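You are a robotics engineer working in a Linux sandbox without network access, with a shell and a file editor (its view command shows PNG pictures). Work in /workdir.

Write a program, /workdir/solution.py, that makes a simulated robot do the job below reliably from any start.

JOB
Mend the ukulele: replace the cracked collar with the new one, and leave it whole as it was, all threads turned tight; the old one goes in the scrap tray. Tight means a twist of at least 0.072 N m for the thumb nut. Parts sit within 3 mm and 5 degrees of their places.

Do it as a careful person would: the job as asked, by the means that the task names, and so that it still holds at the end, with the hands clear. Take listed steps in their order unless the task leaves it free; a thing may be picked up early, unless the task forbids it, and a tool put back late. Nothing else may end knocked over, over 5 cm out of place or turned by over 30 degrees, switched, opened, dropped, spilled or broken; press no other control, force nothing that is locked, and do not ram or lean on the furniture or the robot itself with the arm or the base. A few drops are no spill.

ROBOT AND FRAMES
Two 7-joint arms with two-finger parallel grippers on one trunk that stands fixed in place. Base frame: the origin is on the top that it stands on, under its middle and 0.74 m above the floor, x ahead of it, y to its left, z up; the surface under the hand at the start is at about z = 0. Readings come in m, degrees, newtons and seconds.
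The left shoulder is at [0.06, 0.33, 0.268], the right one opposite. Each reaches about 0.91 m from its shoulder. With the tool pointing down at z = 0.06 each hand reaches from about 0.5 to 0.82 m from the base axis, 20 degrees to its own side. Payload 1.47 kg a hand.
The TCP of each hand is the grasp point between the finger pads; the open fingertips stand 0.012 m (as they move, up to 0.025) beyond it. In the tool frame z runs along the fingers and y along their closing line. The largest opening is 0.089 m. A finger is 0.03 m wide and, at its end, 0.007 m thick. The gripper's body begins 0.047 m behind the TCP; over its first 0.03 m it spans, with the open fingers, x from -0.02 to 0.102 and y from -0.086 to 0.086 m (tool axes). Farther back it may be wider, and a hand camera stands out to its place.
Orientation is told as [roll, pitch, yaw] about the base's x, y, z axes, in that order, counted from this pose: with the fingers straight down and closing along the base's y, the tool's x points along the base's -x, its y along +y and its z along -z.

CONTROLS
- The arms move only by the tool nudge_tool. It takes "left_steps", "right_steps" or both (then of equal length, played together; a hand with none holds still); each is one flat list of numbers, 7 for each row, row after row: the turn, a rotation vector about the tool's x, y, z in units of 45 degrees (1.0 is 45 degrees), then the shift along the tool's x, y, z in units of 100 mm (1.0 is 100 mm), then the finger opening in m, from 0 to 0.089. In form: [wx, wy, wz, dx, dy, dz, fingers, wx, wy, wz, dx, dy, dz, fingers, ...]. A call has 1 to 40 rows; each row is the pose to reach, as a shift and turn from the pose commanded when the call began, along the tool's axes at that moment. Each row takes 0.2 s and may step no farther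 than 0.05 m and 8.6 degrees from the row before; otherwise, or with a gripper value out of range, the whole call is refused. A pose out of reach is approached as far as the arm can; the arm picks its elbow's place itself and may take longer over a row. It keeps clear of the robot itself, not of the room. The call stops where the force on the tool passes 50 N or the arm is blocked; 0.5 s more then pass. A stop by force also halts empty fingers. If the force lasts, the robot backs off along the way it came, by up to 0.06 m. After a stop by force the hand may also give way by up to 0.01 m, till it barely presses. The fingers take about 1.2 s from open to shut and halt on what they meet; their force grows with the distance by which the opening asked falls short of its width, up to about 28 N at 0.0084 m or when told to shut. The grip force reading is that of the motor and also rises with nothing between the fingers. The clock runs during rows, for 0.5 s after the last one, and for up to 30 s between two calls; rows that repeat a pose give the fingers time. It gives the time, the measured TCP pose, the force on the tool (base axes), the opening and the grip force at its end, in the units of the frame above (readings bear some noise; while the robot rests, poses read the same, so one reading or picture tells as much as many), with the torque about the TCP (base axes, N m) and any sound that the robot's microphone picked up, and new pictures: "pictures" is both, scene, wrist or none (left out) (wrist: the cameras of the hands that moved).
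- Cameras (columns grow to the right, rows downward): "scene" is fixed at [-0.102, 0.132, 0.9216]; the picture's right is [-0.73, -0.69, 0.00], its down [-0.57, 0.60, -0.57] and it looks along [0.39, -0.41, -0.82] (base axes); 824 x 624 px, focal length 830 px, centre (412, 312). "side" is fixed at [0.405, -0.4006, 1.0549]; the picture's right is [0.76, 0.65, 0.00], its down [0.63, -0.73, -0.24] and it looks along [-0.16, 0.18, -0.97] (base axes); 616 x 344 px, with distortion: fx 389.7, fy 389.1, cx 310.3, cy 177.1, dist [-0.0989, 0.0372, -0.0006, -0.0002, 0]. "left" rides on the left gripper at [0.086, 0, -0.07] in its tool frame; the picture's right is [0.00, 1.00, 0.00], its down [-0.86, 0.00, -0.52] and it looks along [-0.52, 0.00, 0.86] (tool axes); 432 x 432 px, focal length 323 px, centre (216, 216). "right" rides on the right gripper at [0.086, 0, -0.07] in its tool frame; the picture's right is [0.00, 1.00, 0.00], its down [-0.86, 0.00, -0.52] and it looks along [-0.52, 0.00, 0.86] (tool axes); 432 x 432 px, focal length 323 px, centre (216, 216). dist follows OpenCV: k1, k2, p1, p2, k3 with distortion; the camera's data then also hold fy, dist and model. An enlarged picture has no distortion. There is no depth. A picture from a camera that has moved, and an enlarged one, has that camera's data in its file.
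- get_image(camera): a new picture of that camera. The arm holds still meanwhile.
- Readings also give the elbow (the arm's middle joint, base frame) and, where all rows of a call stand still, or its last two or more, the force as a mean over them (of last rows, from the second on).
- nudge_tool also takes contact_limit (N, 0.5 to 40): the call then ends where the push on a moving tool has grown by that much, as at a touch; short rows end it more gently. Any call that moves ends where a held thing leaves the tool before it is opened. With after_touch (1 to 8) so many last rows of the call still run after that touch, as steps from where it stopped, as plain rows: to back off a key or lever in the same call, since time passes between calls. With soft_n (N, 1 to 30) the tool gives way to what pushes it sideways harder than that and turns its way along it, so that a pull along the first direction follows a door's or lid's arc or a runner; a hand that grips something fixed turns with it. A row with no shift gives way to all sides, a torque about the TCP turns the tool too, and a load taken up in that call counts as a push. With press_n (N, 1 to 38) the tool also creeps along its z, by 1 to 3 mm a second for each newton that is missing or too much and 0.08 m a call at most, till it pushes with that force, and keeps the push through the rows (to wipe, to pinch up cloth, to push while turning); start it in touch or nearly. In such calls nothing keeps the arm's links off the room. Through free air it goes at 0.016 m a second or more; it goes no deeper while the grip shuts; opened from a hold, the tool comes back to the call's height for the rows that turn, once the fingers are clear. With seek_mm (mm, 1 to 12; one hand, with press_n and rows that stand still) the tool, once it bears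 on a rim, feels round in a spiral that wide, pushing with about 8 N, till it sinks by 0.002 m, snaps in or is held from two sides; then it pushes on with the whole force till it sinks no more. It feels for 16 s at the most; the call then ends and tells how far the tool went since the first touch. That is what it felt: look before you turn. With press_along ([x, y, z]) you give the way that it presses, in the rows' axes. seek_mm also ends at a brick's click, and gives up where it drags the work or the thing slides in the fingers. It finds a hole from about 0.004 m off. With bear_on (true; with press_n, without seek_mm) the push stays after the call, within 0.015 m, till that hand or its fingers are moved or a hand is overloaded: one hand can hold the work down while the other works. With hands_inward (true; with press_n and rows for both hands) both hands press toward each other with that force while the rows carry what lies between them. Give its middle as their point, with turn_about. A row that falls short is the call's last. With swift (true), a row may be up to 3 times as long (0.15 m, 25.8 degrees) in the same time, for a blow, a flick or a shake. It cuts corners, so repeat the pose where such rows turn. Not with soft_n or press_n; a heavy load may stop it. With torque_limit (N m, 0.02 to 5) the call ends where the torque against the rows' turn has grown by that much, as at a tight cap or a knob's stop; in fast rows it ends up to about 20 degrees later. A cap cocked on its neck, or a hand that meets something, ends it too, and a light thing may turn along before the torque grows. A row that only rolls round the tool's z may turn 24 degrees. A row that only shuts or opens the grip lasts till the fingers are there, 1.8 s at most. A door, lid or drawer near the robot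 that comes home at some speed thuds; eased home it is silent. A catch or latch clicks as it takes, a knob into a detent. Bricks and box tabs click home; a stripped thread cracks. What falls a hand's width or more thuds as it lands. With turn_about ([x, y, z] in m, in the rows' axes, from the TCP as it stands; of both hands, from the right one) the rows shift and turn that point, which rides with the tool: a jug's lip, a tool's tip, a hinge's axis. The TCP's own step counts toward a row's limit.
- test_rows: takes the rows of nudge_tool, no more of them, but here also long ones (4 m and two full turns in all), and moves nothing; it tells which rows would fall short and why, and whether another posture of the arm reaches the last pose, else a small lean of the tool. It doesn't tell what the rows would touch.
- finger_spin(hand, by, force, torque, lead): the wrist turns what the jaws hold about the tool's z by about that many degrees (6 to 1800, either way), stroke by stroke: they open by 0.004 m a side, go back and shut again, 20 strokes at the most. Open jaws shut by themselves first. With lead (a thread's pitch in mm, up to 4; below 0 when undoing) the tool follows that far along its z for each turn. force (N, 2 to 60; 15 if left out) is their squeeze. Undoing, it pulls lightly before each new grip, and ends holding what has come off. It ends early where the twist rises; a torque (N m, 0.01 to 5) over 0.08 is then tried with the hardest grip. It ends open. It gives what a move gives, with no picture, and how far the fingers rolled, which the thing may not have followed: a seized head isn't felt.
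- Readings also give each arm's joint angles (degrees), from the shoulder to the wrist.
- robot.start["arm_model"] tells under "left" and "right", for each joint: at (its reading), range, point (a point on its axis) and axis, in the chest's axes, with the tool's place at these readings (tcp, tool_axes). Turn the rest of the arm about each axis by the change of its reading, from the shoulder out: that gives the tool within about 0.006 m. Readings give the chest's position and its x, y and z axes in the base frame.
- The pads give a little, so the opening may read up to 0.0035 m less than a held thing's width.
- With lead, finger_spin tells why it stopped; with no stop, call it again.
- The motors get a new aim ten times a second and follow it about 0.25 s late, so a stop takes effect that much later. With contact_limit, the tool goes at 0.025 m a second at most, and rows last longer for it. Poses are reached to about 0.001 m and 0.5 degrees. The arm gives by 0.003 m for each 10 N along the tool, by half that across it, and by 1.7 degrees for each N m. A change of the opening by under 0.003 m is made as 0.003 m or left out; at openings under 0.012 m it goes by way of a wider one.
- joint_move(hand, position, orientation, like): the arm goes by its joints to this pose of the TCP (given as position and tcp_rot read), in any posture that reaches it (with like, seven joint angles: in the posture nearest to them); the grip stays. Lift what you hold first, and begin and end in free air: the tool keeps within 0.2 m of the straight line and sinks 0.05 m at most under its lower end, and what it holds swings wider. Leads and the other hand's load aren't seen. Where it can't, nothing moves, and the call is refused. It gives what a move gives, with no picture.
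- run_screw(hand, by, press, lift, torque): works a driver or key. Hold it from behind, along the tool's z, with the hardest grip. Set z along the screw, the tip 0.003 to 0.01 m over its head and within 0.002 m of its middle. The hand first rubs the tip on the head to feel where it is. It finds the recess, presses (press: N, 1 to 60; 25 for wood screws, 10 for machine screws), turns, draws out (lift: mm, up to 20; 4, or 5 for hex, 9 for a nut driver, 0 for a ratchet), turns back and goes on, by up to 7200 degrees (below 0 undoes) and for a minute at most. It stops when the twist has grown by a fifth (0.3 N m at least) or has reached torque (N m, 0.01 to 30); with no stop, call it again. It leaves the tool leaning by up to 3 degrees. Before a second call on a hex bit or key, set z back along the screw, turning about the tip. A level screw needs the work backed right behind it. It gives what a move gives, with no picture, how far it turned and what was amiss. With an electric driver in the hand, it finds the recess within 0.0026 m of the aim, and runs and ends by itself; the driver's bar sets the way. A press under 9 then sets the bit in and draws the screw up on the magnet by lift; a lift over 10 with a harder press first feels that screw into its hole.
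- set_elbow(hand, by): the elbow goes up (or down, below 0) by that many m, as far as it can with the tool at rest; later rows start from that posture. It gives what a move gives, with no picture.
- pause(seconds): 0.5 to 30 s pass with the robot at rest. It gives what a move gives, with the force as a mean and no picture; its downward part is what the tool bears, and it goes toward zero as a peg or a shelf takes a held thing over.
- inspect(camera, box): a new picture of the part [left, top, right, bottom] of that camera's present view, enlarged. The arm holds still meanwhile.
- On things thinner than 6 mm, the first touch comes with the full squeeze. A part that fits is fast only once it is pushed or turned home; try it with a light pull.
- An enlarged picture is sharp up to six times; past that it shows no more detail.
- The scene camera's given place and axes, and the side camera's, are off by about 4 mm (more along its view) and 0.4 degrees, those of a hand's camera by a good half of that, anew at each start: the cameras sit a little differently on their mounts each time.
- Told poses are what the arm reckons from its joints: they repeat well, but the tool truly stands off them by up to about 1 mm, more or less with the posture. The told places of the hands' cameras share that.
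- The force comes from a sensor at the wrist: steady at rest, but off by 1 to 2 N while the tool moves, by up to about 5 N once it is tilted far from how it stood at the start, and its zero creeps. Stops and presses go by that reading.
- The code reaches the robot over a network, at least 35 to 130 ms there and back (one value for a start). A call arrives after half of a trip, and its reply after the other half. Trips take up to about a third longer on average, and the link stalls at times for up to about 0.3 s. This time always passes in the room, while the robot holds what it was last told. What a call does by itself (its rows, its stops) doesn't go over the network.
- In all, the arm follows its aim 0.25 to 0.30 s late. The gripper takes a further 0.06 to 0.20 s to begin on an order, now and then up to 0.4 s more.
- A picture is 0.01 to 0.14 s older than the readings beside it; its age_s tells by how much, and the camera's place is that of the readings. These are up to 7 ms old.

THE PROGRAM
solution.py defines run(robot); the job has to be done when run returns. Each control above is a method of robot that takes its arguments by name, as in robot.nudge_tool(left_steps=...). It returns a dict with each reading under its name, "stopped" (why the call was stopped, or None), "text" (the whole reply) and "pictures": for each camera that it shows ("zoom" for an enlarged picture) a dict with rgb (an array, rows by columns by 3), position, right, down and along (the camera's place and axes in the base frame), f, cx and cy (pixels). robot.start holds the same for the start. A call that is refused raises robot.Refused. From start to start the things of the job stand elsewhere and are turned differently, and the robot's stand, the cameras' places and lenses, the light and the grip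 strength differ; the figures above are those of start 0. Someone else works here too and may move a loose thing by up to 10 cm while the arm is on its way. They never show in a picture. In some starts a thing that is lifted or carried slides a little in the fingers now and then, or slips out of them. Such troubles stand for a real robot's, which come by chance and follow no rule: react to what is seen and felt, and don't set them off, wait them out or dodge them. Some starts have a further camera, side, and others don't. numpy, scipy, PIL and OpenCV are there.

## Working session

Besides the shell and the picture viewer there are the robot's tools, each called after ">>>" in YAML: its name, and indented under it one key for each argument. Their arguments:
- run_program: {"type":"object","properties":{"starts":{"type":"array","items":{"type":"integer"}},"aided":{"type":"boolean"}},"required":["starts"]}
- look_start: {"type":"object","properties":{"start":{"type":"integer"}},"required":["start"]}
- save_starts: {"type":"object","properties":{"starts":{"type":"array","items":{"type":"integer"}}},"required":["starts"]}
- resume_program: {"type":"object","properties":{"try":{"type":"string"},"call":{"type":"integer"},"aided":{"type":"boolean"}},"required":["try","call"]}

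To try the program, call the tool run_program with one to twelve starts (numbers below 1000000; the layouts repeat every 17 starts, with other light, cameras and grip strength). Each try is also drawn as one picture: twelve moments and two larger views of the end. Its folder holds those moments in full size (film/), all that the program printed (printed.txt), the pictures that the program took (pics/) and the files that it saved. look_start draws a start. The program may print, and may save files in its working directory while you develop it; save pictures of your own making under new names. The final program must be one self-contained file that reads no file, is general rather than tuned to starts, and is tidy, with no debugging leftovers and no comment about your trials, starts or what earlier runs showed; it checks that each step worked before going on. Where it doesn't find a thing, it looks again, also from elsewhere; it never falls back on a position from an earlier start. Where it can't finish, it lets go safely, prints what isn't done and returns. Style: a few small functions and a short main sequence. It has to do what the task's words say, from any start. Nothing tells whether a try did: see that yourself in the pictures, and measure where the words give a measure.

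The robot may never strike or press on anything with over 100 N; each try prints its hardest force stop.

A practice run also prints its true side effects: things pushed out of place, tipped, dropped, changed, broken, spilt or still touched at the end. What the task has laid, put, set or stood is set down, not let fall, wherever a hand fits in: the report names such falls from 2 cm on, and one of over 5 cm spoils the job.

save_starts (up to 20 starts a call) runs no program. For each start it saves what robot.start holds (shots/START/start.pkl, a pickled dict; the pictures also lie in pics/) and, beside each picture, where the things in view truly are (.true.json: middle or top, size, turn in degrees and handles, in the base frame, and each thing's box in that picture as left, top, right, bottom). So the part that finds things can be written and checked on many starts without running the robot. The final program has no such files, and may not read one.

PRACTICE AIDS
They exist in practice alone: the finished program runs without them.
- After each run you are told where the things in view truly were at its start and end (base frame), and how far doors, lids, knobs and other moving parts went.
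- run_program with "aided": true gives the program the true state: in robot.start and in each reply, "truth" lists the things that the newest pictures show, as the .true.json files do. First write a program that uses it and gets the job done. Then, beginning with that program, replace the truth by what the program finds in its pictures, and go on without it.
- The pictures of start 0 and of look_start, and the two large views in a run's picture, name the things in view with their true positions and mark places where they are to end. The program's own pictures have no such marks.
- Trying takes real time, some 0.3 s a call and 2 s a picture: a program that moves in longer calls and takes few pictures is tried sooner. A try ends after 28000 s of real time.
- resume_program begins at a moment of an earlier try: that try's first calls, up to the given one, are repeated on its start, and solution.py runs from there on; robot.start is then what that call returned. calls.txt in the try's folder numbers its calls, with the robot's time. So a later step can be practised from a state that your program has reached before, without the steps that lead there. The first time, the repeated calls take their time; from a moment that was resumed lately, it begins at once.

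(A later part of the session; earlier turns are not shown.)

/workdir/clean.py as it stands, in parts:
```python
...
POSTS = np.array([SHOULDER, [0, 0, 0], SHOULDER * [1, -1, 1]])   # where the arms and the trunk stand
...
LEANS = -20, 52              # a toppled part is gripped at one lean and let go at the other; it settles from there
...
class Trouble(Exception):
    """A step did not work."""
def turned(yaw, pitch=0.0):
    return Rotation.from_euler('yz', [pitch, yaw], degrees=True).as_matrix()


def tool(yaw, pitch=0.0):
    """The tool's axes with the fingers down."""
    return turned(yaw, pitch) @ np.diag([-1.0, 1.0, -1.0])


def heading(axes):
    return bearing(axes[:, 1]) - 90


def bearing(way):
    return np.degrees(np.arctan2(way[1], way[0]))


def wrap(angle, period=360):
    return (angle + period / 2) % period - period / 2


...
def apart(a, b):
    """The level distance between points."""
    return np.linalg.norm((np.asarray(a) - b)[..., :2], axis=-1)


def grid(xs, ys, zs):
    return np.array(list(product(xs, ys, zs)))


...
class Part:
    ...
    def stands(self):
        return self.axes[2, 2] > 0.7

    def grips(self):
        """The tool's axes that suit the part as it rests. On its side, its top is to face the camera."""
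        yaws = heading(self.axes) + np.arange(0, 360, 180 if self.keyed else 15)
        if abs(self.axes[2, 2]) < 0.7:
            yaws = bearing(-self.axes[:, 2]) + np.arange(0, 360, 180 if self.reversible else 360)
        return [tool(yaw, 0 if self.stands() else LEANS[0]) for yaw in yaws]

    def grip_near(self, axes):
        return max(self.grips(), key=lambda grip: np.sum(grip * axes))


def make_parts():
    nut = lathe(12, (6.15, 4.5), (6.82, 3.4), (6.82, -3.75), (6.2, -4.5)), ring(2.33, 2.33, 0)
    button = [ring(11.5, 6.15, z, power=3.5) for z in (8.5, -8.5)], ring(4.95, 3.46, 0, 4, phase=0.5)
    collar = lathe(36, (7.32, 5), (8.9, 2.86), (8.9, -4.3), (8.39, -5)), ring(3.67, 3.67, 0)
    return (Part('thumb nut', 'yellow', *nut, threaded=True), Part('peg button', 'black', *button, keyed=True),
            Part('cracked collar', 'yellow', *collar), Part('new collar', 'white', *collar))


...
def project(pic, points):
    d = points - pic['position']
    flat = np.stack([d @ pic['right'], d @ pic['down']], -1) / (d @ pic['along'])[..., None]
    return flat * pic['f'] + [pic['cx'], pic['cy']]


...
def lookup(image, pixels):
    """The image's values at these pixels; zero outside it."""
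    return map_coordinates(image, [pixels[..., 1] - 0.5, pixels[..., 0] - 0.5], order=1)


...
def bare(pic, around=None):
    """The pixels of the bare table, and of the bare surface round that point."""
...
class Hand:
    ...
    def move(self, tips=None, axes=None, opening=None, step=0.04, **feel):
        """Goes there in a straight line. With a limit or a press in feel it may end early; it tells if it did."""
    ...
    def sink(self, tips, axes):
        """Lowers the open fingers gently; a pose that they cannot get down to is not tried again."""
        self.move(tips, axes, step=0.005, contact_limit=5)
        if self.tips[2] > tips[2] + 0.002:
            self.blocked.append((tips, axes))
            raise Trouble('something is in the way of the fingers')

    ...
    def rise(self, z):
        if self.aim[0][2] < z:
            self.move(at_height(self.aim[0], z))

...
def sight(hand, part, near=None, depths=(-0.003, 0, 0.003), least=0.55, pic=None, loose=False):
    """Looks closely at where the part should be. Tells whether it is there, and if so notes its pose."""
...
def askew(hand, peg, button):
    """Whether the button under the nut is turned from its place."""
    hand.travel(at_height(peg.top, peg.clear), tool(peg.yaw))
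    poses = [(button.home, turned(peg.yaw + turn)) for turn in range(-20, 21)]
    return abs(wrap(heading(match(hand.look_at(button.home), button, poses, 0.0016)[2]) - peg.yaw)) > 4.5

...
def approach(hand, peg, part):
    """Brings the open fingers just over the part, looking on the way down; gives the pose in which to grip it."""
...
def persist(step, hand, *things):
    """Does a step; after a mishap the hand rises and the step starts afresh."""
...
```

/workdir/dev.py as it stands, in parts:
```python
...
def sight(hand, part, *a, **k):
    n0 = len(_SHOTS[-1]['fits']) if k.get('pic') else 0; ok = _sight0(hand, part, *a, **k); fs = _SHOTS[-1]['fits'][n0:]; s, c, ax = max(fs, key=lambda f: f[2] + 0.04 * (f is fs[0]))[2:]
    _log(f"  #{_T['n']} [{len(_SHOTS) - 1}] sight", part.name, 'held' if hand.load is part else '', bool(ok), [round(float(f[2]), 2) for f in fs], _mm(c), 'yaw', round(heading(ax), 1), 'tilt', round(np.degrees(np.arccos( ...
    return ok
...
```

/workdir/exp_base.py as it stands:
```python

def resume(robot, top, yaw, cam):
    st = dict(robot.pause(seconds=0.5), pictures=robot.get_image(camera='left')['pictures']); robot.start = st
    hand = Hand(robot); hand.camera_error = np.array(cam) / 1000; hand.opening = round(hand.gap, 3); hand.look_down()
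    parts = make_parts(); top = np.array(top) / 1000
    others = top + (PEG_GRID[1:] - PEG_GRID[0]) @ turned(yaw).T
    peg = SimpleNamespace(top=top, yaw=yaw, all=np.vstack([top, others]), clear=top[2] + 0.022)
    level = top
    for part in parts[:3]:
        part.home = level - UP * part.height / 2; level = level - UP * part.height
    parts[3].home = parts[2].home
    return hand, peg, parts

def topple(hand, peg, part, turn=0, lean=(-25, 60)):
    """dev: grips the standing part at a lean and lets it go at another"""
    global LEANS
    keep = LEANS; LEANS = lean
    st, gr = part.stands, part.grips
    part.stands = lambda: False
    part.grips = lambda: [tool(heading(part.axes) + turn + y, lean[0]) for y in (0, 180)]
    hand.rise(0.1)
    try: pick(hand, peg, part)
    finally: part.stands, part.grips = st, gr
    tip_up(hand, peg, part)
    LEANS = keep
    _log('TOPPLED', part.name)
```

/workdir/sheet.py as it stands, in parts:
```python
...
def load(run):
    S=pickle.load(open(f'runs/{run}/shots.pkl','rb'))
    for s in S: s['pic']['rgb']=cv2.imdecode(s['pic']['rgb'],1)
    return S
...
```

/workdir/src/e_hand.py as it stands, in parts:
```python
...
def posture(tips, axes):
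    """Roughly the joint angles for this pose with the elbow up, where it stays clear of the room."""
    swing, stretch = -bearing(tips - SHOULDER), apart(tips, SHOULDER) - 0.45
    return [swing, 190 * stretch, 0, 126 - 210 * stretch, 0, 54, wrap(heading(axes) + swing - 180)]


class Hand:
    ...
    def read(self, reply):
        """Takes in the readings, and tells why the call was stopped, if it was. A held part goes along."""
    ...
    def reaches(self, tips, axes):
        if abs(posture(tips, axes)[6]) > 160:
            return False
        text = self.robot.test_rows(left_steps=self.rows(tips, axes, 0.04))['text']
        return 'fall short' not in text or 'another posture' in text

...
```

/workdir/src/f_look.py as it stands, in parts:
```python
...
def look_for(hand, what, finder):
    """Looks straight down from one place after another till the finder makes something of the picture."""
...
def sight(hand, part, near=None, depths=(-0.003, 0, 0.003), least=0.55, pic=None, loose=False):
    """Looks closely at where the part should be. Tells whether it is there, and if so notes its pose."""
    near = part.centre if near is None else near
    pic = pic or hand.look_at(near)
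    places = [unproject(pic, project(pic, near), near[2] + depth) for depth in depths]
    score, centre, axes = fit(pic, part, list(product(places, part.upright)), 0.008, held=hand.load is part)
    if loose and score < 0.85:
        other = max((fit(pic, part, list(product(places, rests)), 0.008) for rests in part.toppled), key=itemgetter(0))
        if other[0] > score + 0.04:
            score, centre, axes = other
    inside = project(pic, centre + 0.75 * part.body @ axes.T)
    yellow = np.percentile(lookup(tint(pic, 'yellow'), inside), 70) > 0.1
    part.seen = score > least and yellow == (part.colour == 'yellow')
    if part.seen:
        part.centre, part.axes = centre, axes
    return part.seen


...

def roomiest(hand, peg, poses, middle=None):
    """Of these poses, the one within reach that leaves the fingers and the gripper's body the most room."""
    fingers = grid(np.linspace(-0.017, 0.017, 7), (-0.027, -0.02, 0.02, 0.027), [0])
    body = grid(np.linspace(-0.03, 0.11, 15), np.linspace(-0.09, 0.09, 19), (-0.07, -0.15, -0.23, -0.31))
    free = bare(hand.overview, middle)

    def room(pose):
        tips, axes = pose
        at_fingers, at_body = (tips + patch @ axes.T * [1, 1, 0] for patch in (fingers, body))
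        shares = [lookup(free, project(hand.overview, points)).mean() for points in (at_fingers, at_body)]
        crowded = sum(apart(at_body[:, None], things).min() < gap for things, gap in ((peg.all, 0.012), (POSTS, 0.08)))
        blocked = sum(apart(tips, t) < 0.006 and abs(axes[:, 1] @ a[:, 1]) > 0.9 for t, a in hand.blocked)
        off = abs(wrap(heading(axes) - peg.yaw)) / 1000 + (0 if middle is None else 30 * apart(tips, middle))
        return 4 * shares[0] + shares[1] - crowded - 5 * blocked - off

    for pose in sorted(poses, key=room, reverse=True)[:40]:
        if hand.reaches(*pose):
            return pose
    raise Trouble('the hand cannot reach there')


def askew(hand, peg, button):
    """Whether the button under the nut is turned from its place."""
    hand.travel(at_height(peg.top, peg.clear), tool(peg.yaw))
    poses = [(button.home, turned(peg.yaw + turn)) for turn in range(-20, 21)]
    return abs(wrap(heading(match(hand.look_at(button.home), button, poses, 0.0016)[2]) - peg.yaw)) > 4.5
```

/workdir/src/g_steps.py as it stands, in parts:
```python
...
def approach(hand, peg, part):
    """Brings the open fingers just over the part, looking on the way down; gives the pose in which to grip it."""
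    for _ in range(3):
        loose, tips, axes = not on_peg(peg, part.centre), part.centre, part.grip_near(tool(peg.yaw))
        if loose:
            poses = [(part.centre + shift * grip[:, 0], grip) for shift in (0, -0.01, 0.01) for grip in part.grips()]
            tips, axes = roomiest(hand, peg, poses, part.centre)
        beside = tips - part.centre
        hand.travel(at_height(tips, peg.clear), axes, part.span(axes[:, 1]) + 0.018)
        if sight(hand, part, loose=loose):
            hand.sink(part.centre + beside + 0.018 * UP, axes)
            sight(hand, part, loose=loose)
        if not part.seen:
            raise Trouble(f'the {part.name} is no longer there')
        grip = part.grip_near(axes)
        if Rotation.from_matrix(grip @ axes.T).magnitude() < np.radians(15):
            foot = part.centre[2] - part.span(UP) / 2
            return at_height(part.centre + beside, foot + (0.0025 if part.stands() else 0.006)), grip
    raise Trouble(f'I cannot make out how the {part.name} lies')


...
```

```bash
cd /workdir; grep -v -E "  err|roomiest|JM|False" runs/037_start9/log.txt | cut -c1-160 | head -70; grep -E "sight" runs/037_start9/log.txt | sed -n 5,9p | cut -c1-160
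```

```text
1108.5 #8 pick thumb nut
1108.5 #8 search thumb nut
1110.7   #13 [3] sight thumb nut  True [0.91] [147.8, -108.6, 4.5] yaw 9.5 tilt 0.0 
1112.3   #15 [4] sight thumb nut  True [0.92] [147.5, -108.4, 4.5] yaw -0.1 tilt 0.0 
1113.8    pose [147.5, -108.4, 4.5] [0.0, 0.0, 0.0] 0
1117.1   #20 [5] sight thumb nut  True [0.89] [147.7, -110.7, 4.5] yaw 6.7 tilt 0.0 
1121.6 #21 nudge_tool {'contact_limit': 5}  [136.8, -111.1, 45.6] [-0.2, -25.0, 0.1] gap 0.0317 F [0.4, -1.4, 0.4] 
1121.6   #22 [6] sight thumb nut  True [0.87] [148.2, -110.9, 4.5] yaw 27.4 tilt 0.0 
1121.6    pose [148.2, -110.9, 4.5] [0.0, 0.0, 0.0] 27
1126.0   #27 [7] sight thumb nut  True [0.86] [147.7, -110.8, 4.5] yaw 21.8 tilt 0.0 
1130.4 #28 nudge_tool {'contact_limit': 5}  [138.2, -116.0, 45.4] [0.0, -24.8, 27.3] gap 0.0317 F [0.2, -1.1, 0.3] 
1130.4   #29 [8] sight thumb nut  True [0.85, 0.51] [148.5, -111.1, 4.5] yaw 1.2 tilt 0.0 
1130.4    pose [148.5, -111.1, 4.5] [0.0, 0.0, 0.0] 1
1135.5   #34 [9] sight thumb nut  True [0.88] [147.6, -110.6, 4.5] yaw 8.2 tilt 0.0 
1140.0 #35 nudge_tool {'contact_limit': 5}  [136.7, -111.0, 45.3] [-0.1, -25.2, 1.4] gap 0.0317 F [0.2, -1.2, 0.2] 
1140.0   #36 [10] sight thumb nut  True [0.88] [148.0, -111.0, 4.5] yaw 0.6 tilt 0.0 
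1142.0 #37 nudge_tool {'contact_limit': 5}  [137.8, -111.4, 29.6] [0.2, -24.8, 0.7] gap 0.0317 F [0.2, -1.1, 0.2] 
1146.6   #39 J [80, 6, 10, 131, -35, 50, -65] [136.9, -111.2, 122.4] [0.1, -24.8, 0.7] 11
1146.6 #39 tip_up thumb nut
1146.6    pose [160.0, -230.0, 12.0] [-230.0, -90.0, 0.0] -5
1153.1   #44 J [51, 55, 15, 63, 36, 99, -128] [182.2, -232.1, 147.5] [0.1, 60.0, -4.9] 9
1158.8 #45 nudge_tool {'contact_limit': 5}  [183.9, -232.7, 39.1] [-0.5, 59.2, -5.2] gap 0.0128 F [0.3, -0.2, 1.9] stopped in row 24 (left hand): the force on t
1158.8 TROUBLE in tip_up something is in the way of the fingers
1161.3   #46 J [77, 22, 3, 99, -2, 58, -103] [160.4, -230.2, 161.3] [-0.2, -0.5, -4.6] 9
1161.3 #46 pick thumb nut
1161.3 #46 search thumb nut
1164.6   #52 [13] sight thumb nut held True [0.76, 0.58] [245.8, -67.3, 95.4] yaw 7.2 tilt 9.5 [-72.7, -16.7, 206.6]
1164.6   #54 [15] sight thumb nut held True [0.82, 0.54] [285.4, -68.0, 88.3] yaw 18.4 tilt 5.7 [-110.2, -17.3, 192.2]
1164.6   #56 [17] sight thumb nut held True [0.77, 0.71] [354.9, 48.5, 83.3] yaw 13.8 tilt 4.8 [-171.9, 99.5, 160.7]
1174.1   #60 [19] sight thumb nut held True [0.82, 0.62] [285.7, -119.5, 75.7] yaw 18.7 tilt 0.7 [-117.6, -68.4, 202.4]
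1185.3   #77 [33] sight thumb nut held True [0.82, 0.53] [286.1, -119.5, 74.7] yaw 25.6 tilt 2.3 [-118.4, 30.8, 203.7]
1185.3   #79 [35] sight thumb nut held True [0.84, 0.67] [244.4, -68.8, 77.3] yaw 4.1 tilt 0.9 [-81.1, 81.4, 223.0]
1185.3   #84 [40] sight thumb nut held True [0.87] [286.3, -68.7, 76.1] yaw 17.3 tilt 0.9 [-117.6, 81.5, 202.4]
1203.4   #91 [44] sight thumb nut held True [0.87] [242.6, -69.1, 70.8] yaw 15.8 tilt 0.8 [-32.5, -129.0, 259.7]
1203.4   #92 [45] sight thumb nut held True [0.82, 0.48] [285.3, -68.7, 72.9] yaw 0.6 tilt 1.3 [-67.9, -128.5, 235.8]
1203.4   #94 [47] sight thumb nut held True [0.83, 0.62] [285.4, -118.0, 76.4] yaw 4.1 tilt 1.7 [-66.3, -177.9, 232.7]
1220.5   #109 [59] sight thumb nut held True [0.76, 0.46] [285.1, -119.7, 74.5] yaw 7.2 tilt 1.8 [-194.3, -99.2, 158.2]
1220.5 TROUBLE in search I cannot find the thumb nut
1220.5 TROUBLE in pick I cannot find the thumb nut
1236.8 #123 pick thumb nut
1236.8 #123 search thumb nut
1239.8   #128 [74] sight thumb nut held True [0.84, 0.65] [285.7, -119.4, 74.2] yaw 18.1 tilt 0.9 [-117.4, -69.7, 204.5]
1239.8   #133 [79] sight thumb nut held True [0.74, 0.56] [245.3, -67.2, 100.1] yaw 0.5 tilt 2.6 [-69.7, -17.3, 203.0]
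1239.8   #139 [85] sight thumb nut held True [0.67, 0.53] [283.9, -67.3, 100.6] yaw 16.1 tilt 13.4 [-102.5, -17.5, 182.7]
1258.2   #153 [96] sight thumb nut held True [0.78, 0.54] [285.5, -121.3, 90.5] yaw 3.4 tilt 5.8 [-109.0, 28.3, 190.8]
1258.2   #157 [100] sight thumb nut held True [0.86] [286.1, -69.1, 76.9] yaw 11.5 tilt 0.6 [-116.6, 80.4, 202.3]
1258.2   #158 [101] sight thumb nut held True [0.83, 0.68] [244.2, -69.0, 77.2] yaw 1.2 tilt 1.5 [-80.5, 80.5, 223.5]
1274.9   #164 [104] sight thumb nut held True [0.87] [242.5, -68.9, 70.6] yaw 16.3 tilt 1.3 [-31.2, -128.9, 260.5]
1274.9   #165 [105] sight thumb nut held True [0.82, 0.47] [285.0, -69.1, 70.9] yaw 8.1 tilt 1.1 [-67.4, -129.1, 238.4]
1274.9   #167 [107] sight thumb nut held True [0.84, 0.64] [285.0, -119.2, 73.2] yaw 22.5 tilt 0.6 [-66.2, -179.2, 236.4]
1292.1   #182 [119] sight thumb nut held True [0.77, 0.69] [285.8, -120.1, 72.7] yaw 10.8 tilt 1.4 [-196.2, -101.0, 158.1]
1292.1 TROUBLE in search I cannot find the thumb nut
1292.1 TROUBLE in pick I cannot find the thumb nut
1309.1 #196 pick thumb nut
1309.1 #196 search thumb nut
1312.2   #202 [135] sight thumb nut held True [0.81, 0.63] [285.4, -119.4, 74.0] yaw 18.6 tilt 1.0 [-118.3, -69.8, 204.4]
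1312.2   #206 [139] sight thumb nut held True [0.8, 0.56] [285.3, -67.7, 87.1] yaw 4.4 tilt 6.0 [-111.3, -18.1, 193.4]
1312.2   #211 [144] sight thumb nut held True [0.79, 0.48] [244.6, -67.2, 93.5] yaw -0.6 tilt 1.2 [-73.2, -17.8, 209.0]
1312.2   #214 [147] sight thumb nut held True [0.76, 0.68] [354.9, 49.0, 83.0] yaw 13.6 tilt 4.5 [-172.9, 98.8, 161.3]
1335.5   #229 [157] sight thumb nut held True [0.82, 0.52] [286.2, -119.6, 74.4] yaw 18.4 tilt 2.4 [-118.3, 30.5, 203.4]
1335.5   #233 [161] sight thumb nut held True [0.84, 0.69] [286.3, -69.2, 77.6] yaw 5.1 tilt 1.0 [-116.6, 80.8, 200.7]
1335.5   #235 [163] sight thumb nut held True [0.85, 0.58] [244.5, -68.8, 76.3] yaw 4.1 tilt 1.1 [-81.5, 81.2, 223.4]
1354.8   #243 [168] sight thumb nut held True [0.87] [242.8, -69.0, 70.6] yaw 26.5 tilt 0.7 [-31.3, -130.0, 259.8]
1354.8   #244 [169] sight thumb nut held True [0.84, 0.39] [285.1, -69.2, 70.4] yaw 20.9 tilt 1.6 [-67.7, -130.1, 238.3]
1354.8   #245 [170] sight thumb nut held True [0.84, 0.66] [285.5, -118.0, 75.7] yaw 3.6 tilt 2.1 [-65.3, -178.9, 233.3]
1373.6   #258 [180] sight thumb nut held True [0.76, 0.68] [286.0, -120.2, 71.9] yaw 16.7 tilt 1.4 [-196.8, -100.2, 159.7]
1373.6 TROUBLE in search I cannot find the thumb nut
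1373.6 TROUBLE in pick I cannot find the thumb nut
1391.8 #272 pick thumb nut
1391.8 #272 search thumb nut
1126.0   #27 [7] sight thumb nut  True [0.86] [147.7, -110.8, 4.5] yaw 21.8 tilt 0.0 
1130.4   #29 [8] sight thumb nut  True [0.85, 0.51] [148.5, -111.1, 4.5] yaw 1.2 tilt 0.0 
1135.5   #34 [9] sight thumb nut  True [0.88] [147.6, -110.6, 4.5] yaw 8.2 tilt 0.0 
1140.0   #36 [10] sight thumb nut  True [0.88] [148.0, -111.0, 4.5] yaw 0.6 tilt 0.0 
1164.6   #51 [12] sight thumb nut held False [0.17, 0.26] [111.3, -303.7, 6.6] yaw 29.9 tilt 90.0 [-4.2, -253.3, 352.1]
```

```bash
cd /workdir; sed -i 's/other\[0\] > score + 0.04/other[0] > score + 0.08/' src/f_look.py; sed -i 's/f\[2\] + 0.04/f[2] + 0.08/' dev.py; ./build.sh; sed -i 's/    try: pick(hand, peg, part)/    try: hand.load or pick(hand, peg, part)/' exp_base.py; cat > ex22.py <<'E'

def _run0(robot):
    hand, peg, (nut, button, old, new) = resume(robot, [244.0, -120.8, 77.7], 0, [0.7, 1.8, 3.9])
    nut.centre = np.array([0.149, -0.11, 0.0045])
    look_for(hand, 'x', lambda pic: 1)
    for lean in (-25, 52), (-30, 52), (-22, 55):
        persist(topple, hand, peg, nut, 0, lean)
        persist(lay_aside, hand, peg, nut)
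E
cat clean.py dev.py exp_base.py ex22.py > solution.py
```

```text
758 clean.py
```

>>> resume_program:
  try: "runs/036_start9"
  call: 536
  aided: true

```text
start 9: the program ran to its end; ended at 1573 s after 303 calls; force stops 0; side effects: none; picture: runs/038_start9/film.png
truly, at the start (base frame, m): collar middle [0.215, 0.111, 0.009], turned -70.0 degrees; peg button middle [0.244, -0.121, 0.06], turned -90.0 degrees; collar middle [0.286, -0.121, 0.047], turned -90.0 degrees; peg button middle [0.286, -0.121, 0.06], turned -90.0 degrees; collar middle [0.244, -0.07, 0.047], turned -90.0 degrees; peg button middle [0.244, -0.07, 0.06], turned -90.0 degrees; collar middle [0.286, -0.07, 0.047], turned -90.0 degrees; peg button middle [0.286, -0.07, 0.06], turned -90.0 degrees; thumb nut middle [0.244, -0.121, 0.073], turned -90.0 degrees; thumb nut middle [0.286, -0.121, 0.073], turned -90.0 degrees; thumb nut middle [0.244, -0.07, 0.073], turned -90.0 degrees; thumb nut middle [0.286, -0.07, 0.073], turned -90.0 degrees; cracked collar middle [0.244, -0.121, 0.047], turned -90.0 degrees; koa scrap top [0.372, 0.068, 0.004], turned -110.0 degrees; leaflet middle [0.557, -0.123, 0.133], turned -93.0 degrees; scrap tray middle [0.372, 0.068, 0.01], turned -110.0 degrees
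truly, at the end (base frame, m): collar middle [0.16, -0.17, 0.005], turned 167.0 degrees; peg button middle [0.38, -0.05, 0.009], turned 45.0 degrees; collar middle [0.286, -0.121, 0.047], turned -90.0 degrees; peg button middle [0.286, -0.121, 0.06], turned -90.0 degrees; collar middle [0.244, -0.07, 0.047], turned -90.0 degrees; peg button middle [0.244, -0.07, 0.06], turned -90.0 degrees; collar middle [0.286, -0.07, 0.047], turned -90.0 degrees; peg button middle [0.286, -0.07, 0.06], turned -90.0 degrees; thumb nut middle [0.159, -0.101, 0.005], turned 124.0 degrees; thumb nut middle [0.286, -0.121, 0.073], turned -90.0 degrees; thumb nut middle [0.244, -0.07, 0.073], turned -90.0 degrees; thumb nut middle [0.286, -0.07, 0.073], turned -90.0 degrees; cracked collar middle [0.373, 0.068, 0.009], turned 60.0 degrees; koa scrap top [0.372, 0.068, 0.004], turned -110.0 degrees; blue tray middle [0.215, 0.111, 0.005], turned -70.0 degrees; scrap tray middle [0.372, 0.068, 0.01], turned -110.0 degrees
topple: stopped in row 2 (left hand): the held thing left the tool; the commanded pose is now the measured one
```

```bash
cd /workdir; grep -E "sight|tip_up|TOPP|TROUB|left the" runs/038_start9/log.txt | grep -v False | cut -c1-140
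```

```text
1110.6   #13 [3] sight thumb nut  True [0.91] [147.8, -108.6, 4.5] yaw 22.2 tilt 0.0 
1112.4   #15 [4] sight thumb nut  True [0.91] [148.0, -108.5, 4.5] yaw 5.0 tilt 0.0 
1118.4   #20 [5] sight thumb nut  True [0.88] [147.9, -110.5, 4.5] yaw 8.9 tilt 0.0 
1123.0   #22 [6] sight thumb nut  True [0.87] [148.6, -110.9, 4.5] yaw 3.1 tilt 0.0 
1129.8 #25 tip_up thumb nut
1148.9 TOPPLED thumb nut
1155.7   #45 [9] sight thumb nut  True [0.58, 0.91] [262.2, 12.2, 6.6] yaw 36.6 tilt 90.0 
1158.4   #47 [10] sight thumb nut  True [0.52, 0.88] [262.0, 12.1, 6.6] yaw 36.6 tilt 90.0 
1167.4   #52 [11] sight thumb nut  True [0.65, 0.88] [263.2, 10.5, 6.6] yaw 36.7 tilt 90.0 
1172.9   #54 [12] sight thumb nut  True [0.61, 0.81] [262.8, 10.9, 6.6] yaw 36.8 tilt 90.0 
1181.0 #57 tip_up thumb nut
1206.7   #72 [14] sight thumb nut  True [0.91] [164.2, -219.5, 4.5] yaw 1.3 tilt 0.0 
1208.5   #74 [15] sight thumb nut  True [0.92] [163.9, -219.2, 4.5] yaw 15.3 tilt 0.0 
1218.0   #79 [16] sight thumb nut  True [0.93] [165.7, -221.7, 4.5] yaw 9.4 tilt 0.0 
1222.5   #81 [17] sight thumb nut  True [0.91] [165.7, -221.6, 4.5] yaw 26.4 tilt 0.0 
1236.7   #88 [18] sight thumb nut held True [0.81] [161.4, -99.2, 33.1] yaw 14.5 tilt 0.5 [-1.5, -0.6, -1.8]
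1244.4   #93 [19] sight thumb nut  True [0.88] [159.6, -100.4, 4.5] yaw 17.0 tilt 0.0 
1252.9   #101 [21] sight thumb nut  True [0.93] [159.0, -98.3, 4.5] yaw 1.8 tilt 0.0 
1254.8   #103 [22] sight thumb nut  True [0.92] [158.7, -98.1, 4.5] yaw 3.8 tilt 0.0 
1260.3   #108 [23] sight thumb nut  True [0.88] [158.7, -100.1, 4.5] yaw 11.3 tilt 0.0 
1264.9   #110 [24] sight thumb nut  True [0.86] [159.6, -100.3, 4.5] yaw 9.0 tilt 0.0 
1269.2 #112 nudge_tool {}  [145.8, -101.6, 28.7] [0.0, -29.9, 8.8] gap 0.0 F [0.3, -1.6, 1.7] stopped in row 2 (left hand): the held thing l
1269.2 TROUBLE in pick stopped in row 2 (left hand): the held thing left the tool; the commanded pose is now the measured one
1275.1   #119 [27] sight thumb nut  True [0.92] [170.8, -106.8, 4.5] yaw 25.1 tilt 0.0 
1278.3   #121 [28] sight thumb nut  True [0.93] [170.7, -106.9, 4.5] yaw 10.6 tilt 0.0 
1284.1   #126 [29] sight thumb nut  True [0.86] [170.7, -108.7, 4.5] yaw 16.3 tilt 0.0 
1288.5   #128 [30] sight thumb nut  True [0.85, 0.48] [170.8, -109.2, 4.5] yaw 17.2 tilt 0.0 
1296.7 #131 tip_up thumb nut
1315.5 TOPPLED thumb nut
1322.3   #151 [33] sight thumb nut  True [0.52, 0.84] [172.0, 14.0, 6.6] yaw 28.2 tilt 90.0 
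1325.0   #153 [34] sight thumb nut  True [0.49, 0.82] [172.0, 13.8, 6.6] yaw 29.7 tilt 90.0 
1333.5   #158 [35] sight thumb nut  True [0.6, 0.84] [173.3, 11.9, 6.6] yaw 29.4 tilt 90.0 
1339.3   #160 [36] sight thumb nut  True [0.41, 0.82] [172.8, 11.7, 6.6] yaw 29.8 tilt 90.0 
1347.5 #163 tip_up thumb nut
1372.8   #178 [38] sight thumb nut  True [0.92] [163.7, -217.9, 4.5] yaw 8.0 tilt 0.0 
1374.5   #180 [39] sight thumb nut  True [0.91] [163.6, -218.1, 4.5] yaw 14.8 tilt 0.0 
1384.1   #185 [40] sight thumb nut  True [0.92] [165.4, -220.2, 4.5] yaw 5.1 tilt 0.0 
1388.6   #187 [41] sight thumb nut  True [0.91] [164.7, -220.2, 4.5] yaw 14.6 tilt 0.0 
1402.8   #194 [42] sight thumb nut held True [0.81] [161.1, -99.5, 32.6] yaw 16.7 tilt 0.5 [-1.3, -0.5, -1.4]
1410.4   #199 [43] sight thumb nut  True [0.89] [158.8, -100.6, 4.5] yaw 14.2 tilt 0.0 
1418.8   #207 [45] sight thumb nut  True [0.93] [158.3, -98.4, 4.5] yaw 21.5 tilt 0.0 
1420.6   #209 [46] sight thumb nut  True [0.92] [158.1, -98.2, 4.5] yaw -6.4 tilt 0.0 
1425.4   #214 [47] sight thumb nut  True [0.86] [158.1, -99.9, 4.5] yaw -2.8 tilt 0.0 
1430.1   #216 [48] sight thumb nut  True [0.87] [158.8, -100.3, 4.5] yaw 24.8 tilt 0.0 
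1434.7   #221 [49] sight thumb nut  True [0.86] [157.9, -100.7, 4.5] yaw 3.6 tilt 0.0 
1439.2   #223 [50] sight thumb nut  True [0.84, 0.56] [158.9, -100.5, 4.5] yaw -3.1 tilt 0.0 
1445.0   #228 [51] sight thumb nut  True [0.86] [158.2, -99.9, 4.5] yaw 1.5 tilt 0.0 
1449.5   #230 [52] sight thumb nut  True [0.88] [158.6, -100.4, 4.5] yaw 0.9 tilt 0.0 
1456.3 #233 tip_up thumb nut
1475.0 TOPPLED thumb nut
1482.1   #253 [55] sight thumb nut  True [0.52, 0.83] [173.5, 10.4, 6.6] yaw 12.1 tilt 90.0 
1484.9   #255 [56] sight thumb nut  True [0.56, 0.84] [173.2, 10.0, 6.6] yaw 11.4 tilt 90.0 
1493.5   #261 [57] sight thumb nut  True [0.63, 0.84] [174.5, 7.8, 6.6] yaw 12.1 tilt 90.0 
1499.4   #263 [58] sight thumb nut  True [0.52, 0.84] [174.7, 8.3, 6.6] yaw 11.8 tilt 90.0 
1507.7 #266 tip_up thumb nut
1533.1   #281 [60] sight thumb nut  True [0.92] [171.3, -227.7, 4.5] yaw 7.8 tilt 0.0 
1534.9   #283 [61] sight thumb nut  True [0.92] [171.0, -227.7, 4.5] yaw 7.7 tilt 0.0 
1544.0   #288 [62] sight thumb nut  True [0.92] [172.8, -229.7, 4.5] yaw 15.2 tilt 0.0 
1548.6   #290 [63] sight thumb nut  True [0.91] [172.2, -230.2, 4.5] yaw 13.3 tilt 0.0 
1563.2   #297 [64] sight thumb nut held True [0.81] [159.8, -99.9, 32.7] yaw 9.0 tilt 0.7 [-0.1, -0.4, -1.5]
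1570.8   #302 [65] sight thumb nut  True [0.9] [159.4, -100.6, 4.5] yaw 11.8 tilt 0.0 
```

```bash
cd /workdir; grep -E "pose|tip_up|TOPP" runs/038_start9/log.txt | cut -c1-140; tail -1 runs/038_start9/calls.txt
```

```text
1113.9    pose [148.0, -108.5, 4.5] [0.0, 0.0, 0.0] 5
1129.8 #25 tip_up thumb nut
1129.8    pose [260.0, 10.0, 12.0] [-130.0, 150.0, 0.0] 42
1148.9 TOPPLED thumb nut
1153.0    pose [160.0, -100.0, 0.0] [0.0, 0.0, 0.0] 45
1160.8    pose [262.0, 12.1, 6.6] [0.0, 0.0, 0.0] -143
1181.0 #57 tip_up thumb nut
1181.0    pose [160.0, -220.0, 12.0] [0.0, -120.0, 0.0] -5
1210.0    pose [163.9, -219.2, 4.5] [0.0, 0.0, 0.0] -120
1256.3    pose [158.7, -98.1, 4.5] [0.0, 0.0, 0.0] 4
1269.2 TROUBLE in pick stopped in row 2 (left hand): the held thing left the tool; the commanded pose is now the measured one
1279.8    pose [170.7, -106.9, 4.5] [0.0, 0.0, 0.0] 11
1296.7 #131 tip_up thumb nut
1296.7    pose [170.0, 10.0, 12.0] [-220.0, 150.0, 0.0] 29
1315.5 TOPPLED thumb nut
1319.8    pose [160.0, -100.0, 0.0] [0.0, 0.0, 0.0] 45
1327.0    pose [172.0, 13.8, 6.6] [0.0, 0.0, 0.0] -150
1347.5 #163 tip_up thumb nut
1347.5    pose [160.0, -220.0, 12.0] [0.0, -120.0, 0.0] -5
1376.0    pose [163.6, -218.1, 4.5] [0.0, 0.0, 0.0] -120
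1422.2    pose [158.1, -98.2, 4.5] [0.0, 0.0, 0.0] -6
1430.1    pose [158.8, -100.3, 4.5] [0.0, 0.0, 0.0] 25
1439.2    pose [158.9, -100.5, 4.5] [0.0, 0.0, 0.0] -3
1456.3 #233 tip_up thumb nut
1456.3    pose [170.0, 10.0, 12.0] [-220.0, 150.0, 0.0] 29
1475.0 TOPPLED thumb nut
1479.7    pose [160.0, -100.0, 0.0] [0.0, 0.0, 0.0] 45
1487.1   test_rows left hand would fall short: row 9, 10 (row 9: the arm would meet the robot's body; short by 0.017 m and 3.0 degrees; no c
1487.1    pose [173.2, 10.0, 6.6] [0.0, 0.0, 0.0] -169
1507.7 #266 tip_up thumb nut
1507.7    pose [170.0, -230.0, 12.0] [10.0, -130.0, 0.0] -4
1536.5    pose [171.0, -227.7, 4.5] [0.0, 0.0, 0.0] -112
839 1572.5 s nudge_tool
```

```bash
cd /workdir; cat > ex23.py <<'E'

def _run0(robot):
    hand, peg, (nut, button, old, new) = resume(robot, [244.0, -120.8, 77.7], 0, [0.7, 1.8, 3.9])
    nut.centre = np.array([0.159, -0.101, 0.0045])
    look_for(hand, 'x', lambda pic: 1)
    persist(topple, hand, peg, nut, 0, (-22, 55))
    last = heading(hand.axes)
    gr = nut.grips
    nut.grips = lambda: gr() if nut.stands() else [max(gr(), key=lambda g: np.sum(g * tool(last)))]
    persist(lay_aside, hand, peg, nut)
    nut.grips = gr
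    persist(put_on, hand, peg, new)
    persist(put_on, hand, peg, button)
    tips, axes = approach(hand, peg, button)
    hand.sink(tips, axes); hand.move(opening=0)
    for turn in 15, -15:
        hand.move(axes=turned(turn) @ axes, torque_limit=0.15)
        hand.aim = hand.tips, hand.axes
        hand.move(opening=0.03); hand.rise(0.08); sight(hand, button); hand.sink(tips, tool(heading(button.axes))); hand.move(opening=0)
    hand.move(opening=0.03); hand.rise(0.1)
    persist(put_on, hand, peg, nut)
    persist(tighten, hand, peg, nut)
    askew(hand, peg, button)
E
cat clean.py dev.py exp_base.py ex23.py > solution.py
```

```text
(no output)
```

>>> resume_program:
  try: "runs/038_start9"
  call: 839
  aided: true

```text
start 9: the program ran to its end; ended at 1720 s after 170 calls; force stops 0; side effects: none; picture: runs/039_start9/film.png
truly, at the start (base frame, m): collar middle [0.215, 0.111, 0.009], turned -70.0 degrees; peg button middle [0.244, -0.121, 0.06], turned -90.0 degrees; collar middle [0.286, -0.121, 0.047], turned -90.0 degrees; peg button middle [0.286, -0.121, 0.06], turned -90.0 degrees; collar middle [0.244, -0.07, 0.047], turned -90.0 degrees; peg button middle [0.244, -0.07, 0.06], turned -90.0 degrees; collar middle [0.286, -0.07, 0.047], turned -90.0 degrees; peg button middle [0.286, -0.07, 0.06], turned -90.0 degrees; thumb nut middle [0.244, -0.121, 0.073], turned -90.0 degrees; thumb nut middle [0.286, -0.121, 0.073], turned -90.0 degrees; thumb nut middle [0.244, -0.07, 0.073], turned -90.0 degrees; thumb nut middle [0.286, -0.07, 0.073], turned -90.0 degrees; cracked collar middle [0.244, -0.121, 0.047], turned -90.0 degrees; koa scrap top [0.372, 0.068, 0.004], turned -110.0 degrees; leaflet middle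 [0.557, -0.123, 0.133], turned -93.0 degrees; scrap tray middle [0.372, 0.068, 0.01], turned -110.0 degrees
truly, at the end (base frame, m): collar middle [0.16, -0.17, 0.005], turned 167.0 degrees; peg button middle [0.38, -0.05, 0.009], turned 45.0 degrees; collar middle [0.286, -0.121, 0.047], turned -90.0 degrees; peg button middle [0.286, -0.121, 0.06], turned -90.0 degrees; collar middle [0.244, -0.07, 0.047], turned -90.0 degrees; peg button middle [0.244, -0.07, 0.06], turned -90.0 degrees; collar middle [0.286, -0.07, 0.047], turned -90.0 degrees; peg button middle [0.286, -0.07, 0.06], turned -90.0 degrees; thumb nut middle [0.173, -0.23, 0.006], turned 86.0 degrees; thumb nut middle [0.286, -0.121, 0.073], turned -90.0 degrees; thumb nut middle [0.244, -0.07, 0.073], turned -90.0 degrees; thumb nut middle [0.286, -0.07, 0.073], turned -90.0 degrees; cracked collar middle [0.373, 0.068, 0.009], turned 60.0 degrees; koa scrap top [0.372, 0.068, 0.004], turned -110.0 degrees; wax tin middle [0.305, -0.705, 0.017], turned -102.0 degrees; scrap tray middle [0.372, 0.068, 0.01], turned -110.0 degrees
lay_aside: the hand cannot reach there
lay_aside: the hand cannot reach there
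lay_aside: the hand cannot reach there
lay_aside: the hand cannot reach there
lay_aside: the hand cannot reach there
lay_aside: the hand cannot reach there
lay_aside: the hand cannot reach there
lay_aside: the hand cannot reach there
Traceback (most recent call last):
  File "solution.py", line 818, in run
    try: _run0(_Proxy(robot))
         ~~~~~^^^^^^^^^^^^^^^
  File "solution.py", line 865, in _run0
    persist(lay_aside, hand, peg, nut)
    ~~~~~~~^^^^^^^^^^^^^^^^^^^^^^^^^^^
  File "solution.py", line 708, in persist
    raise Trouble('I give up')
<run_path>.Trouble: I give up
```

```bash
cd /workdir; python3 - <<'E'
s=open('src/b_parts.py').read()
a=s.index("    def grips(self):"); b=s.index("def make_parts")
s=s[:a]+'''    def grips(self):
        """The tool's axes that suit the part as it rests."""
        yaws = heading(self.axes) + np.arange(0, 360, 180 if self.keyed else 15)
        if abs(self.axes[2, 2]) < 0.7:
            yaws = bearing(self.axes[:, 2]) + np.array([0, 180])
        return [tool(yaw, 0 if self.stands() else LEANS[0]) for yaw in yaws]

    def grip_near(self, axes):
        return max(self.grips(), key=lambda grip: np.sum(grip * axes))

    def grip_cost(self, tips, axes):
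        """A grip is best at the middle. Of a part on its side, the end that faces the camera will be tipped up."""
        return 30 * apart(tips, self.centre) + (not self.reversible and self.axes[:, 2] @ axes[:, 0] < -0.7)


'''+s[b:]
open('src/b_parts.py','w').write(s)
s=open('src/e_hand.py').read()
s=s.replace('''        if abs(posture(tips, axes)[6]) > 160:
            return False
''','')
open('src/e_hand.py','w').write(s)
s=open('src/f_look.py').read()
a=s.index("def roomiest("); b=s.index("def askew")
s=s[:a]+'''def roomiest(hand, peg, poses, around=None, cost=lambda tips, axes: 0):
    """Of these poses, the one within reach that leaves the fingers and the gripper's body the most room."""
    fingers = grid(np.linspace(-0.017, 0.017, 7), (-0.027, -0.02, 0.02, 0.027), [0])
    body = grid(np.linspace(-0.03, 0.11, 15), np.linspace(-0.09, 0.09, 19), (-0.07, -0.15, -0.23, -0.31))
    free = bare(hand.overview, around)

    def merit(pose):
        tips, axes = pose
        at_fingers, at_body = (tips + patch @ axes.T * [1, 1, 0] for patch in (fingers, body))
        shares = [lookup(free, project(hand.overview, points)).mean() for points in (at_fingers, at_body)]
        crowded = sum(apart(at_body[:, None], things).min() < gap for things, gap in ((peg.all, 0.012), (POSTS, 0.08)))
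        blocked = sum(apart(tips, t) < 0.006 and axes[:, 1] @ a[:, 1] > 0.9 for t, a in hand.blocked)
        twisted = abs(wrap(heading(axes) - peg.yaw)) / 1000 + 0.5 * (abs(posture(*pose)[6]) > 155)
        return 4 * shares[0] + shares[1] - crowded - 5 * blocked - twisted - cost(*pose)

    for pose in sorted(poses, key=merit, reverse=True)[:40]:
        if hand.reaches(*pose):
            return pose
    raise Trouble('the hand cannot reach there')


'''+s[b:]
open('src/f_look.py','w').write(s)
s=open('src/g_steps.py').read()
s=s.replace("roomiest(hand, peg, poses, part.centre)","roomiest(hand, peg, poses, part.centre, part.grip_cost)")
open('src/g_steps.py','w').write(s)
s=open('ex23.py').read()
s=s.replace("    persist(topple, hand, peg, nut, 0, (-22, 55))\n","    global free_spots\n    fs = free_spots; free_spots = lambda *a: np.array([[0.26, 0.01, 0]])\n    persist(topple, hand, peg, nut, 0, (-22, 55))\n    free_spots = fs\n")
open('ex23.py','w').write(s)
E
./build.sh; cat clean.py dev.py exp_base.py ex23.py > solution.py
```

```text
760 clean.py
```

>>> resume_program:
  try: "runs/038_start9"
  call: 839
  aided: true

```text
start 9: the program ran to its end; ended at 1864 s after 173 calls; force stops 0; side effects: none; picture: runs/040_start9/film.png
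truly, at the start (base frame, m): collar middle [0.215, 0.111, 0.009], turned -70.0 degrees; peg button middle [0.244, -0.121, 0.06], turned -90.0 degrees; collar middle [0.286, -0.121, 0.047], turned -90.0 degrees; peg button middle [0.286, -0.121, 0.06], turned -90.0 degrees; collar middle [0.244, -0.07, 0.047], turned -90.0 degrees; peg button middle [0.244, -0.07, 0.06], turned -90.0 degrees; collar middle [0.286, -0.07, 0.047], turned -90.0 degrees; peg button middle [0.286, -0.07, 0.06], turned -90.0 degrees; thumb nut middle [0.244, -0.121, 0.073], turned -90.0 degrees; thumb nut middle [0.286, -0.121, 0.073], turned -90.0 degrees; thumb nut middle [0.244, -0.07, 0.073], turned -90.0 degrees; thumb nut middle [0.286, -0.07, 0.073], turned -90.0 degrees; cracked collar middle [0.244, -0.121, 0.047], turned -90.0 degrees; koa scrap top [0.372, 0.068, 0.004], turned -110.0 degrees; leaflet middle [0.557, -0.123, 0.133], turned -93.0 degrees; scrap tray middle [0.372, 0.068, 0.01], turned -110.0 degrees
truly, at the end (base frame, m): collar middle [0.244, -0.121, 0.047], turned 176.0 degrees; peg button middle [0.244, -0.121, 0.061], turned -99.0 degrees; collar middle [0.286, -0.121, 0.047], turned -90.0 degrees; peg button middle [0.286, -0.121, 0.06], turned -90.0 degrees; peg button middle [0.244, -0.07, 0.06], turned -90.0 degrees; collar middle [0.286, -0.07, 0.047], turned -90.0 degrees; peg button middle [0.286, -0.07, 0.06], turned -90.0 degrees; thumb nut middle [0.16, -0.101, 0.005], turned -127.0 degrees; thumb nut middle [0.286, -0.121, 0.073], turned -90.0 degrees; thumb nut middle [0.244, -0.07, 0.073], turned -90.0 degrees; thumb nut middle [0.286, -0.07, 0.073], turned -90.0 degrees; cracked collar middle [0.373, 0.068, 0.009], turned 60.0 degrees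; koa scrap top [0.372, 0.068, 0.004], turned -110.0 degrees; scrap tray middle [0.372, 0.068, 0.01], turned -110.0 degrees; blue tray middle [0.215, 0.111, 0.005], turned -70.0 degrees; leaflet middle [0.572, -0.12, 0.133], turned -97.0 degrees
Traceback (most recent call last):
  File "solution.py", line 820, in run
    try: _run0(_Proxy(robot))
         ~~~~~^^^^^^^^^^^^^^^
  File "solution.py", line 879, in _run0
    hand.move(opening=0.03); hand.rise(0.08); sight(hand, button); hand.sink(tips, tool(heading(button.axes))); hand.move(opening=0)
                                                                   ~~~~~~~~~^^^^^^^^^^^^^^^^^^^^^^^^^^^^^^^^^^
  File "solution.py", line 387, in sink
    raise Trouble('something is in the way of the fingers')
<run_path>.Trouble: something is in the way of the fingers
```

```bash
cd /workdir; python3 - <<'E'
import pickle
for r in '033','036','038','040':
    S=pickle.load(open(f'runs/{r}_start9/shots.pkl','rb')); last=None
    for i,s in enumerate(S):
        for t in s['truth'] or []:
            if t['name']=='leaflet' and (t['centre'],t['yaw'])!=last:
                last=(t['centre'],t['yaw']); print(r,i,s['n'],last,t['size'])
E
grep -E "tip_up|pose|  J | J \[" runs/040_start9/log.txt | cut -c1-150 | head -20;  grep -E "torque|sight peg" runs/040_start9/log.txt | tail -4 | cut -c1-200
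```

```text
033 5 20 ([0.557, -0.123, 0.133], -93.0) [0.42, 0.193, 0.265]
040 16 79 ([0.572, -0.12, 0.133], -97.0) [0.42, 0.193, 0.265]
1585.2    pose [158.4, -98.2, 4.5] [0.0, 0.0, 0.0] 3
1599.9   #25 J [70, 6, 17, 130, -31, 51, -64] [149.0, -102.6, 123.5] [0.1, -22.0, 8.0] 11
1599.9 #25 tip_up thumb nut
1599.9    pose [260.0, 10.0, 12.0] [0.0, 0.0, 0.0] 42
1605.9   #30 J [51, 4, -24, 137, 54, 76, -143] [275.6, 23.8, 149.6] [-0.4, 55.0, 41.8] 8
1618.3   #35 J [61, -12, -3, 142, -1, 51, -79] [259.9, 10.0, 160.3] [0.2, -0.1, 42.1] 8
1622.3    pose [160.0, -100.0, 0.0] [0.0, 0.0, 0.0] 45
1629.8    pose [261.4, 14.0, 6.6] [0.0, 0.0, 0.0] 43
1647.4   #57 J [54, -3, 15, 139, -23, 54, -55] [254.8, 5.3, 123.8] [0.1, -20.1, 42.1] 11
1647.4 #57 tip_up thumb nut
1647.4    pose [400.0, -130.0, 12.0] [240.0, -30.0, 0.0] 46
1653.8   #62 J [22, 32, 15, 99, 48, 69, -124] [413.4, -115.7, 150.4] [0.3, 52.0, 46.6] 8
1666.3   #67 J [53, 23, 0, 98, 0, 59, -80] [399.7, -130.9, 160.8] [0.2, 0.0, 46.3] 8
1675.8    pose [400.6, -127.6, 4.5] [0.0, 0.0, 0.0] -84
1697.8   #84 J [57, 26, -4, 100, 2, 54, 151] [401.0, -128.4, 125.0] [-0.2, 0.1, -80.8] 11
1746.3    pose [158.6, -167.5, 5.0] [0.0, 0.0, 0.0] -13
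1761.6   #116 J [76, 15, 2, 116, 0, 49, -111] [160.3, -169.6, 125.5] [0.1, 0.3, -9.5] 11
1788.1    pose [379.5, -49.2, 8.5] [0.0, 0.0, 0.0] -225
1809.2   #144 J [46, 12, 4, 120, -1, 48, 6] [379.8, -50.4, 125.5] [0.1, 0.1, 135.3] 11
1844.3 #163 nudge_tool {'torque_limit': 0.15}  [243.9, -120.9, 80.5] [-0.1, 0.0, 15.0] gap 0.0125 F [-0.1, 0.3, 1.1] 
1846.9   #166 [40] sight peg button  True [0.85] [244.4, -120.9, 60.7] yaw 9.0 tilt 0.0 
1855.3 #169 nudge_tool {'torque_limit': 0.15}  [244.2, -121.0, 79.9] [-0.2, 0.0, -15.2] gap 0.0125 F [-1.3, -1.6, 1.0] 
1858.0   #172 [41] sight peg button  True [0.82] [244.0, -120.8, 60.8] yaw -189.4 tilt 0.0 
```

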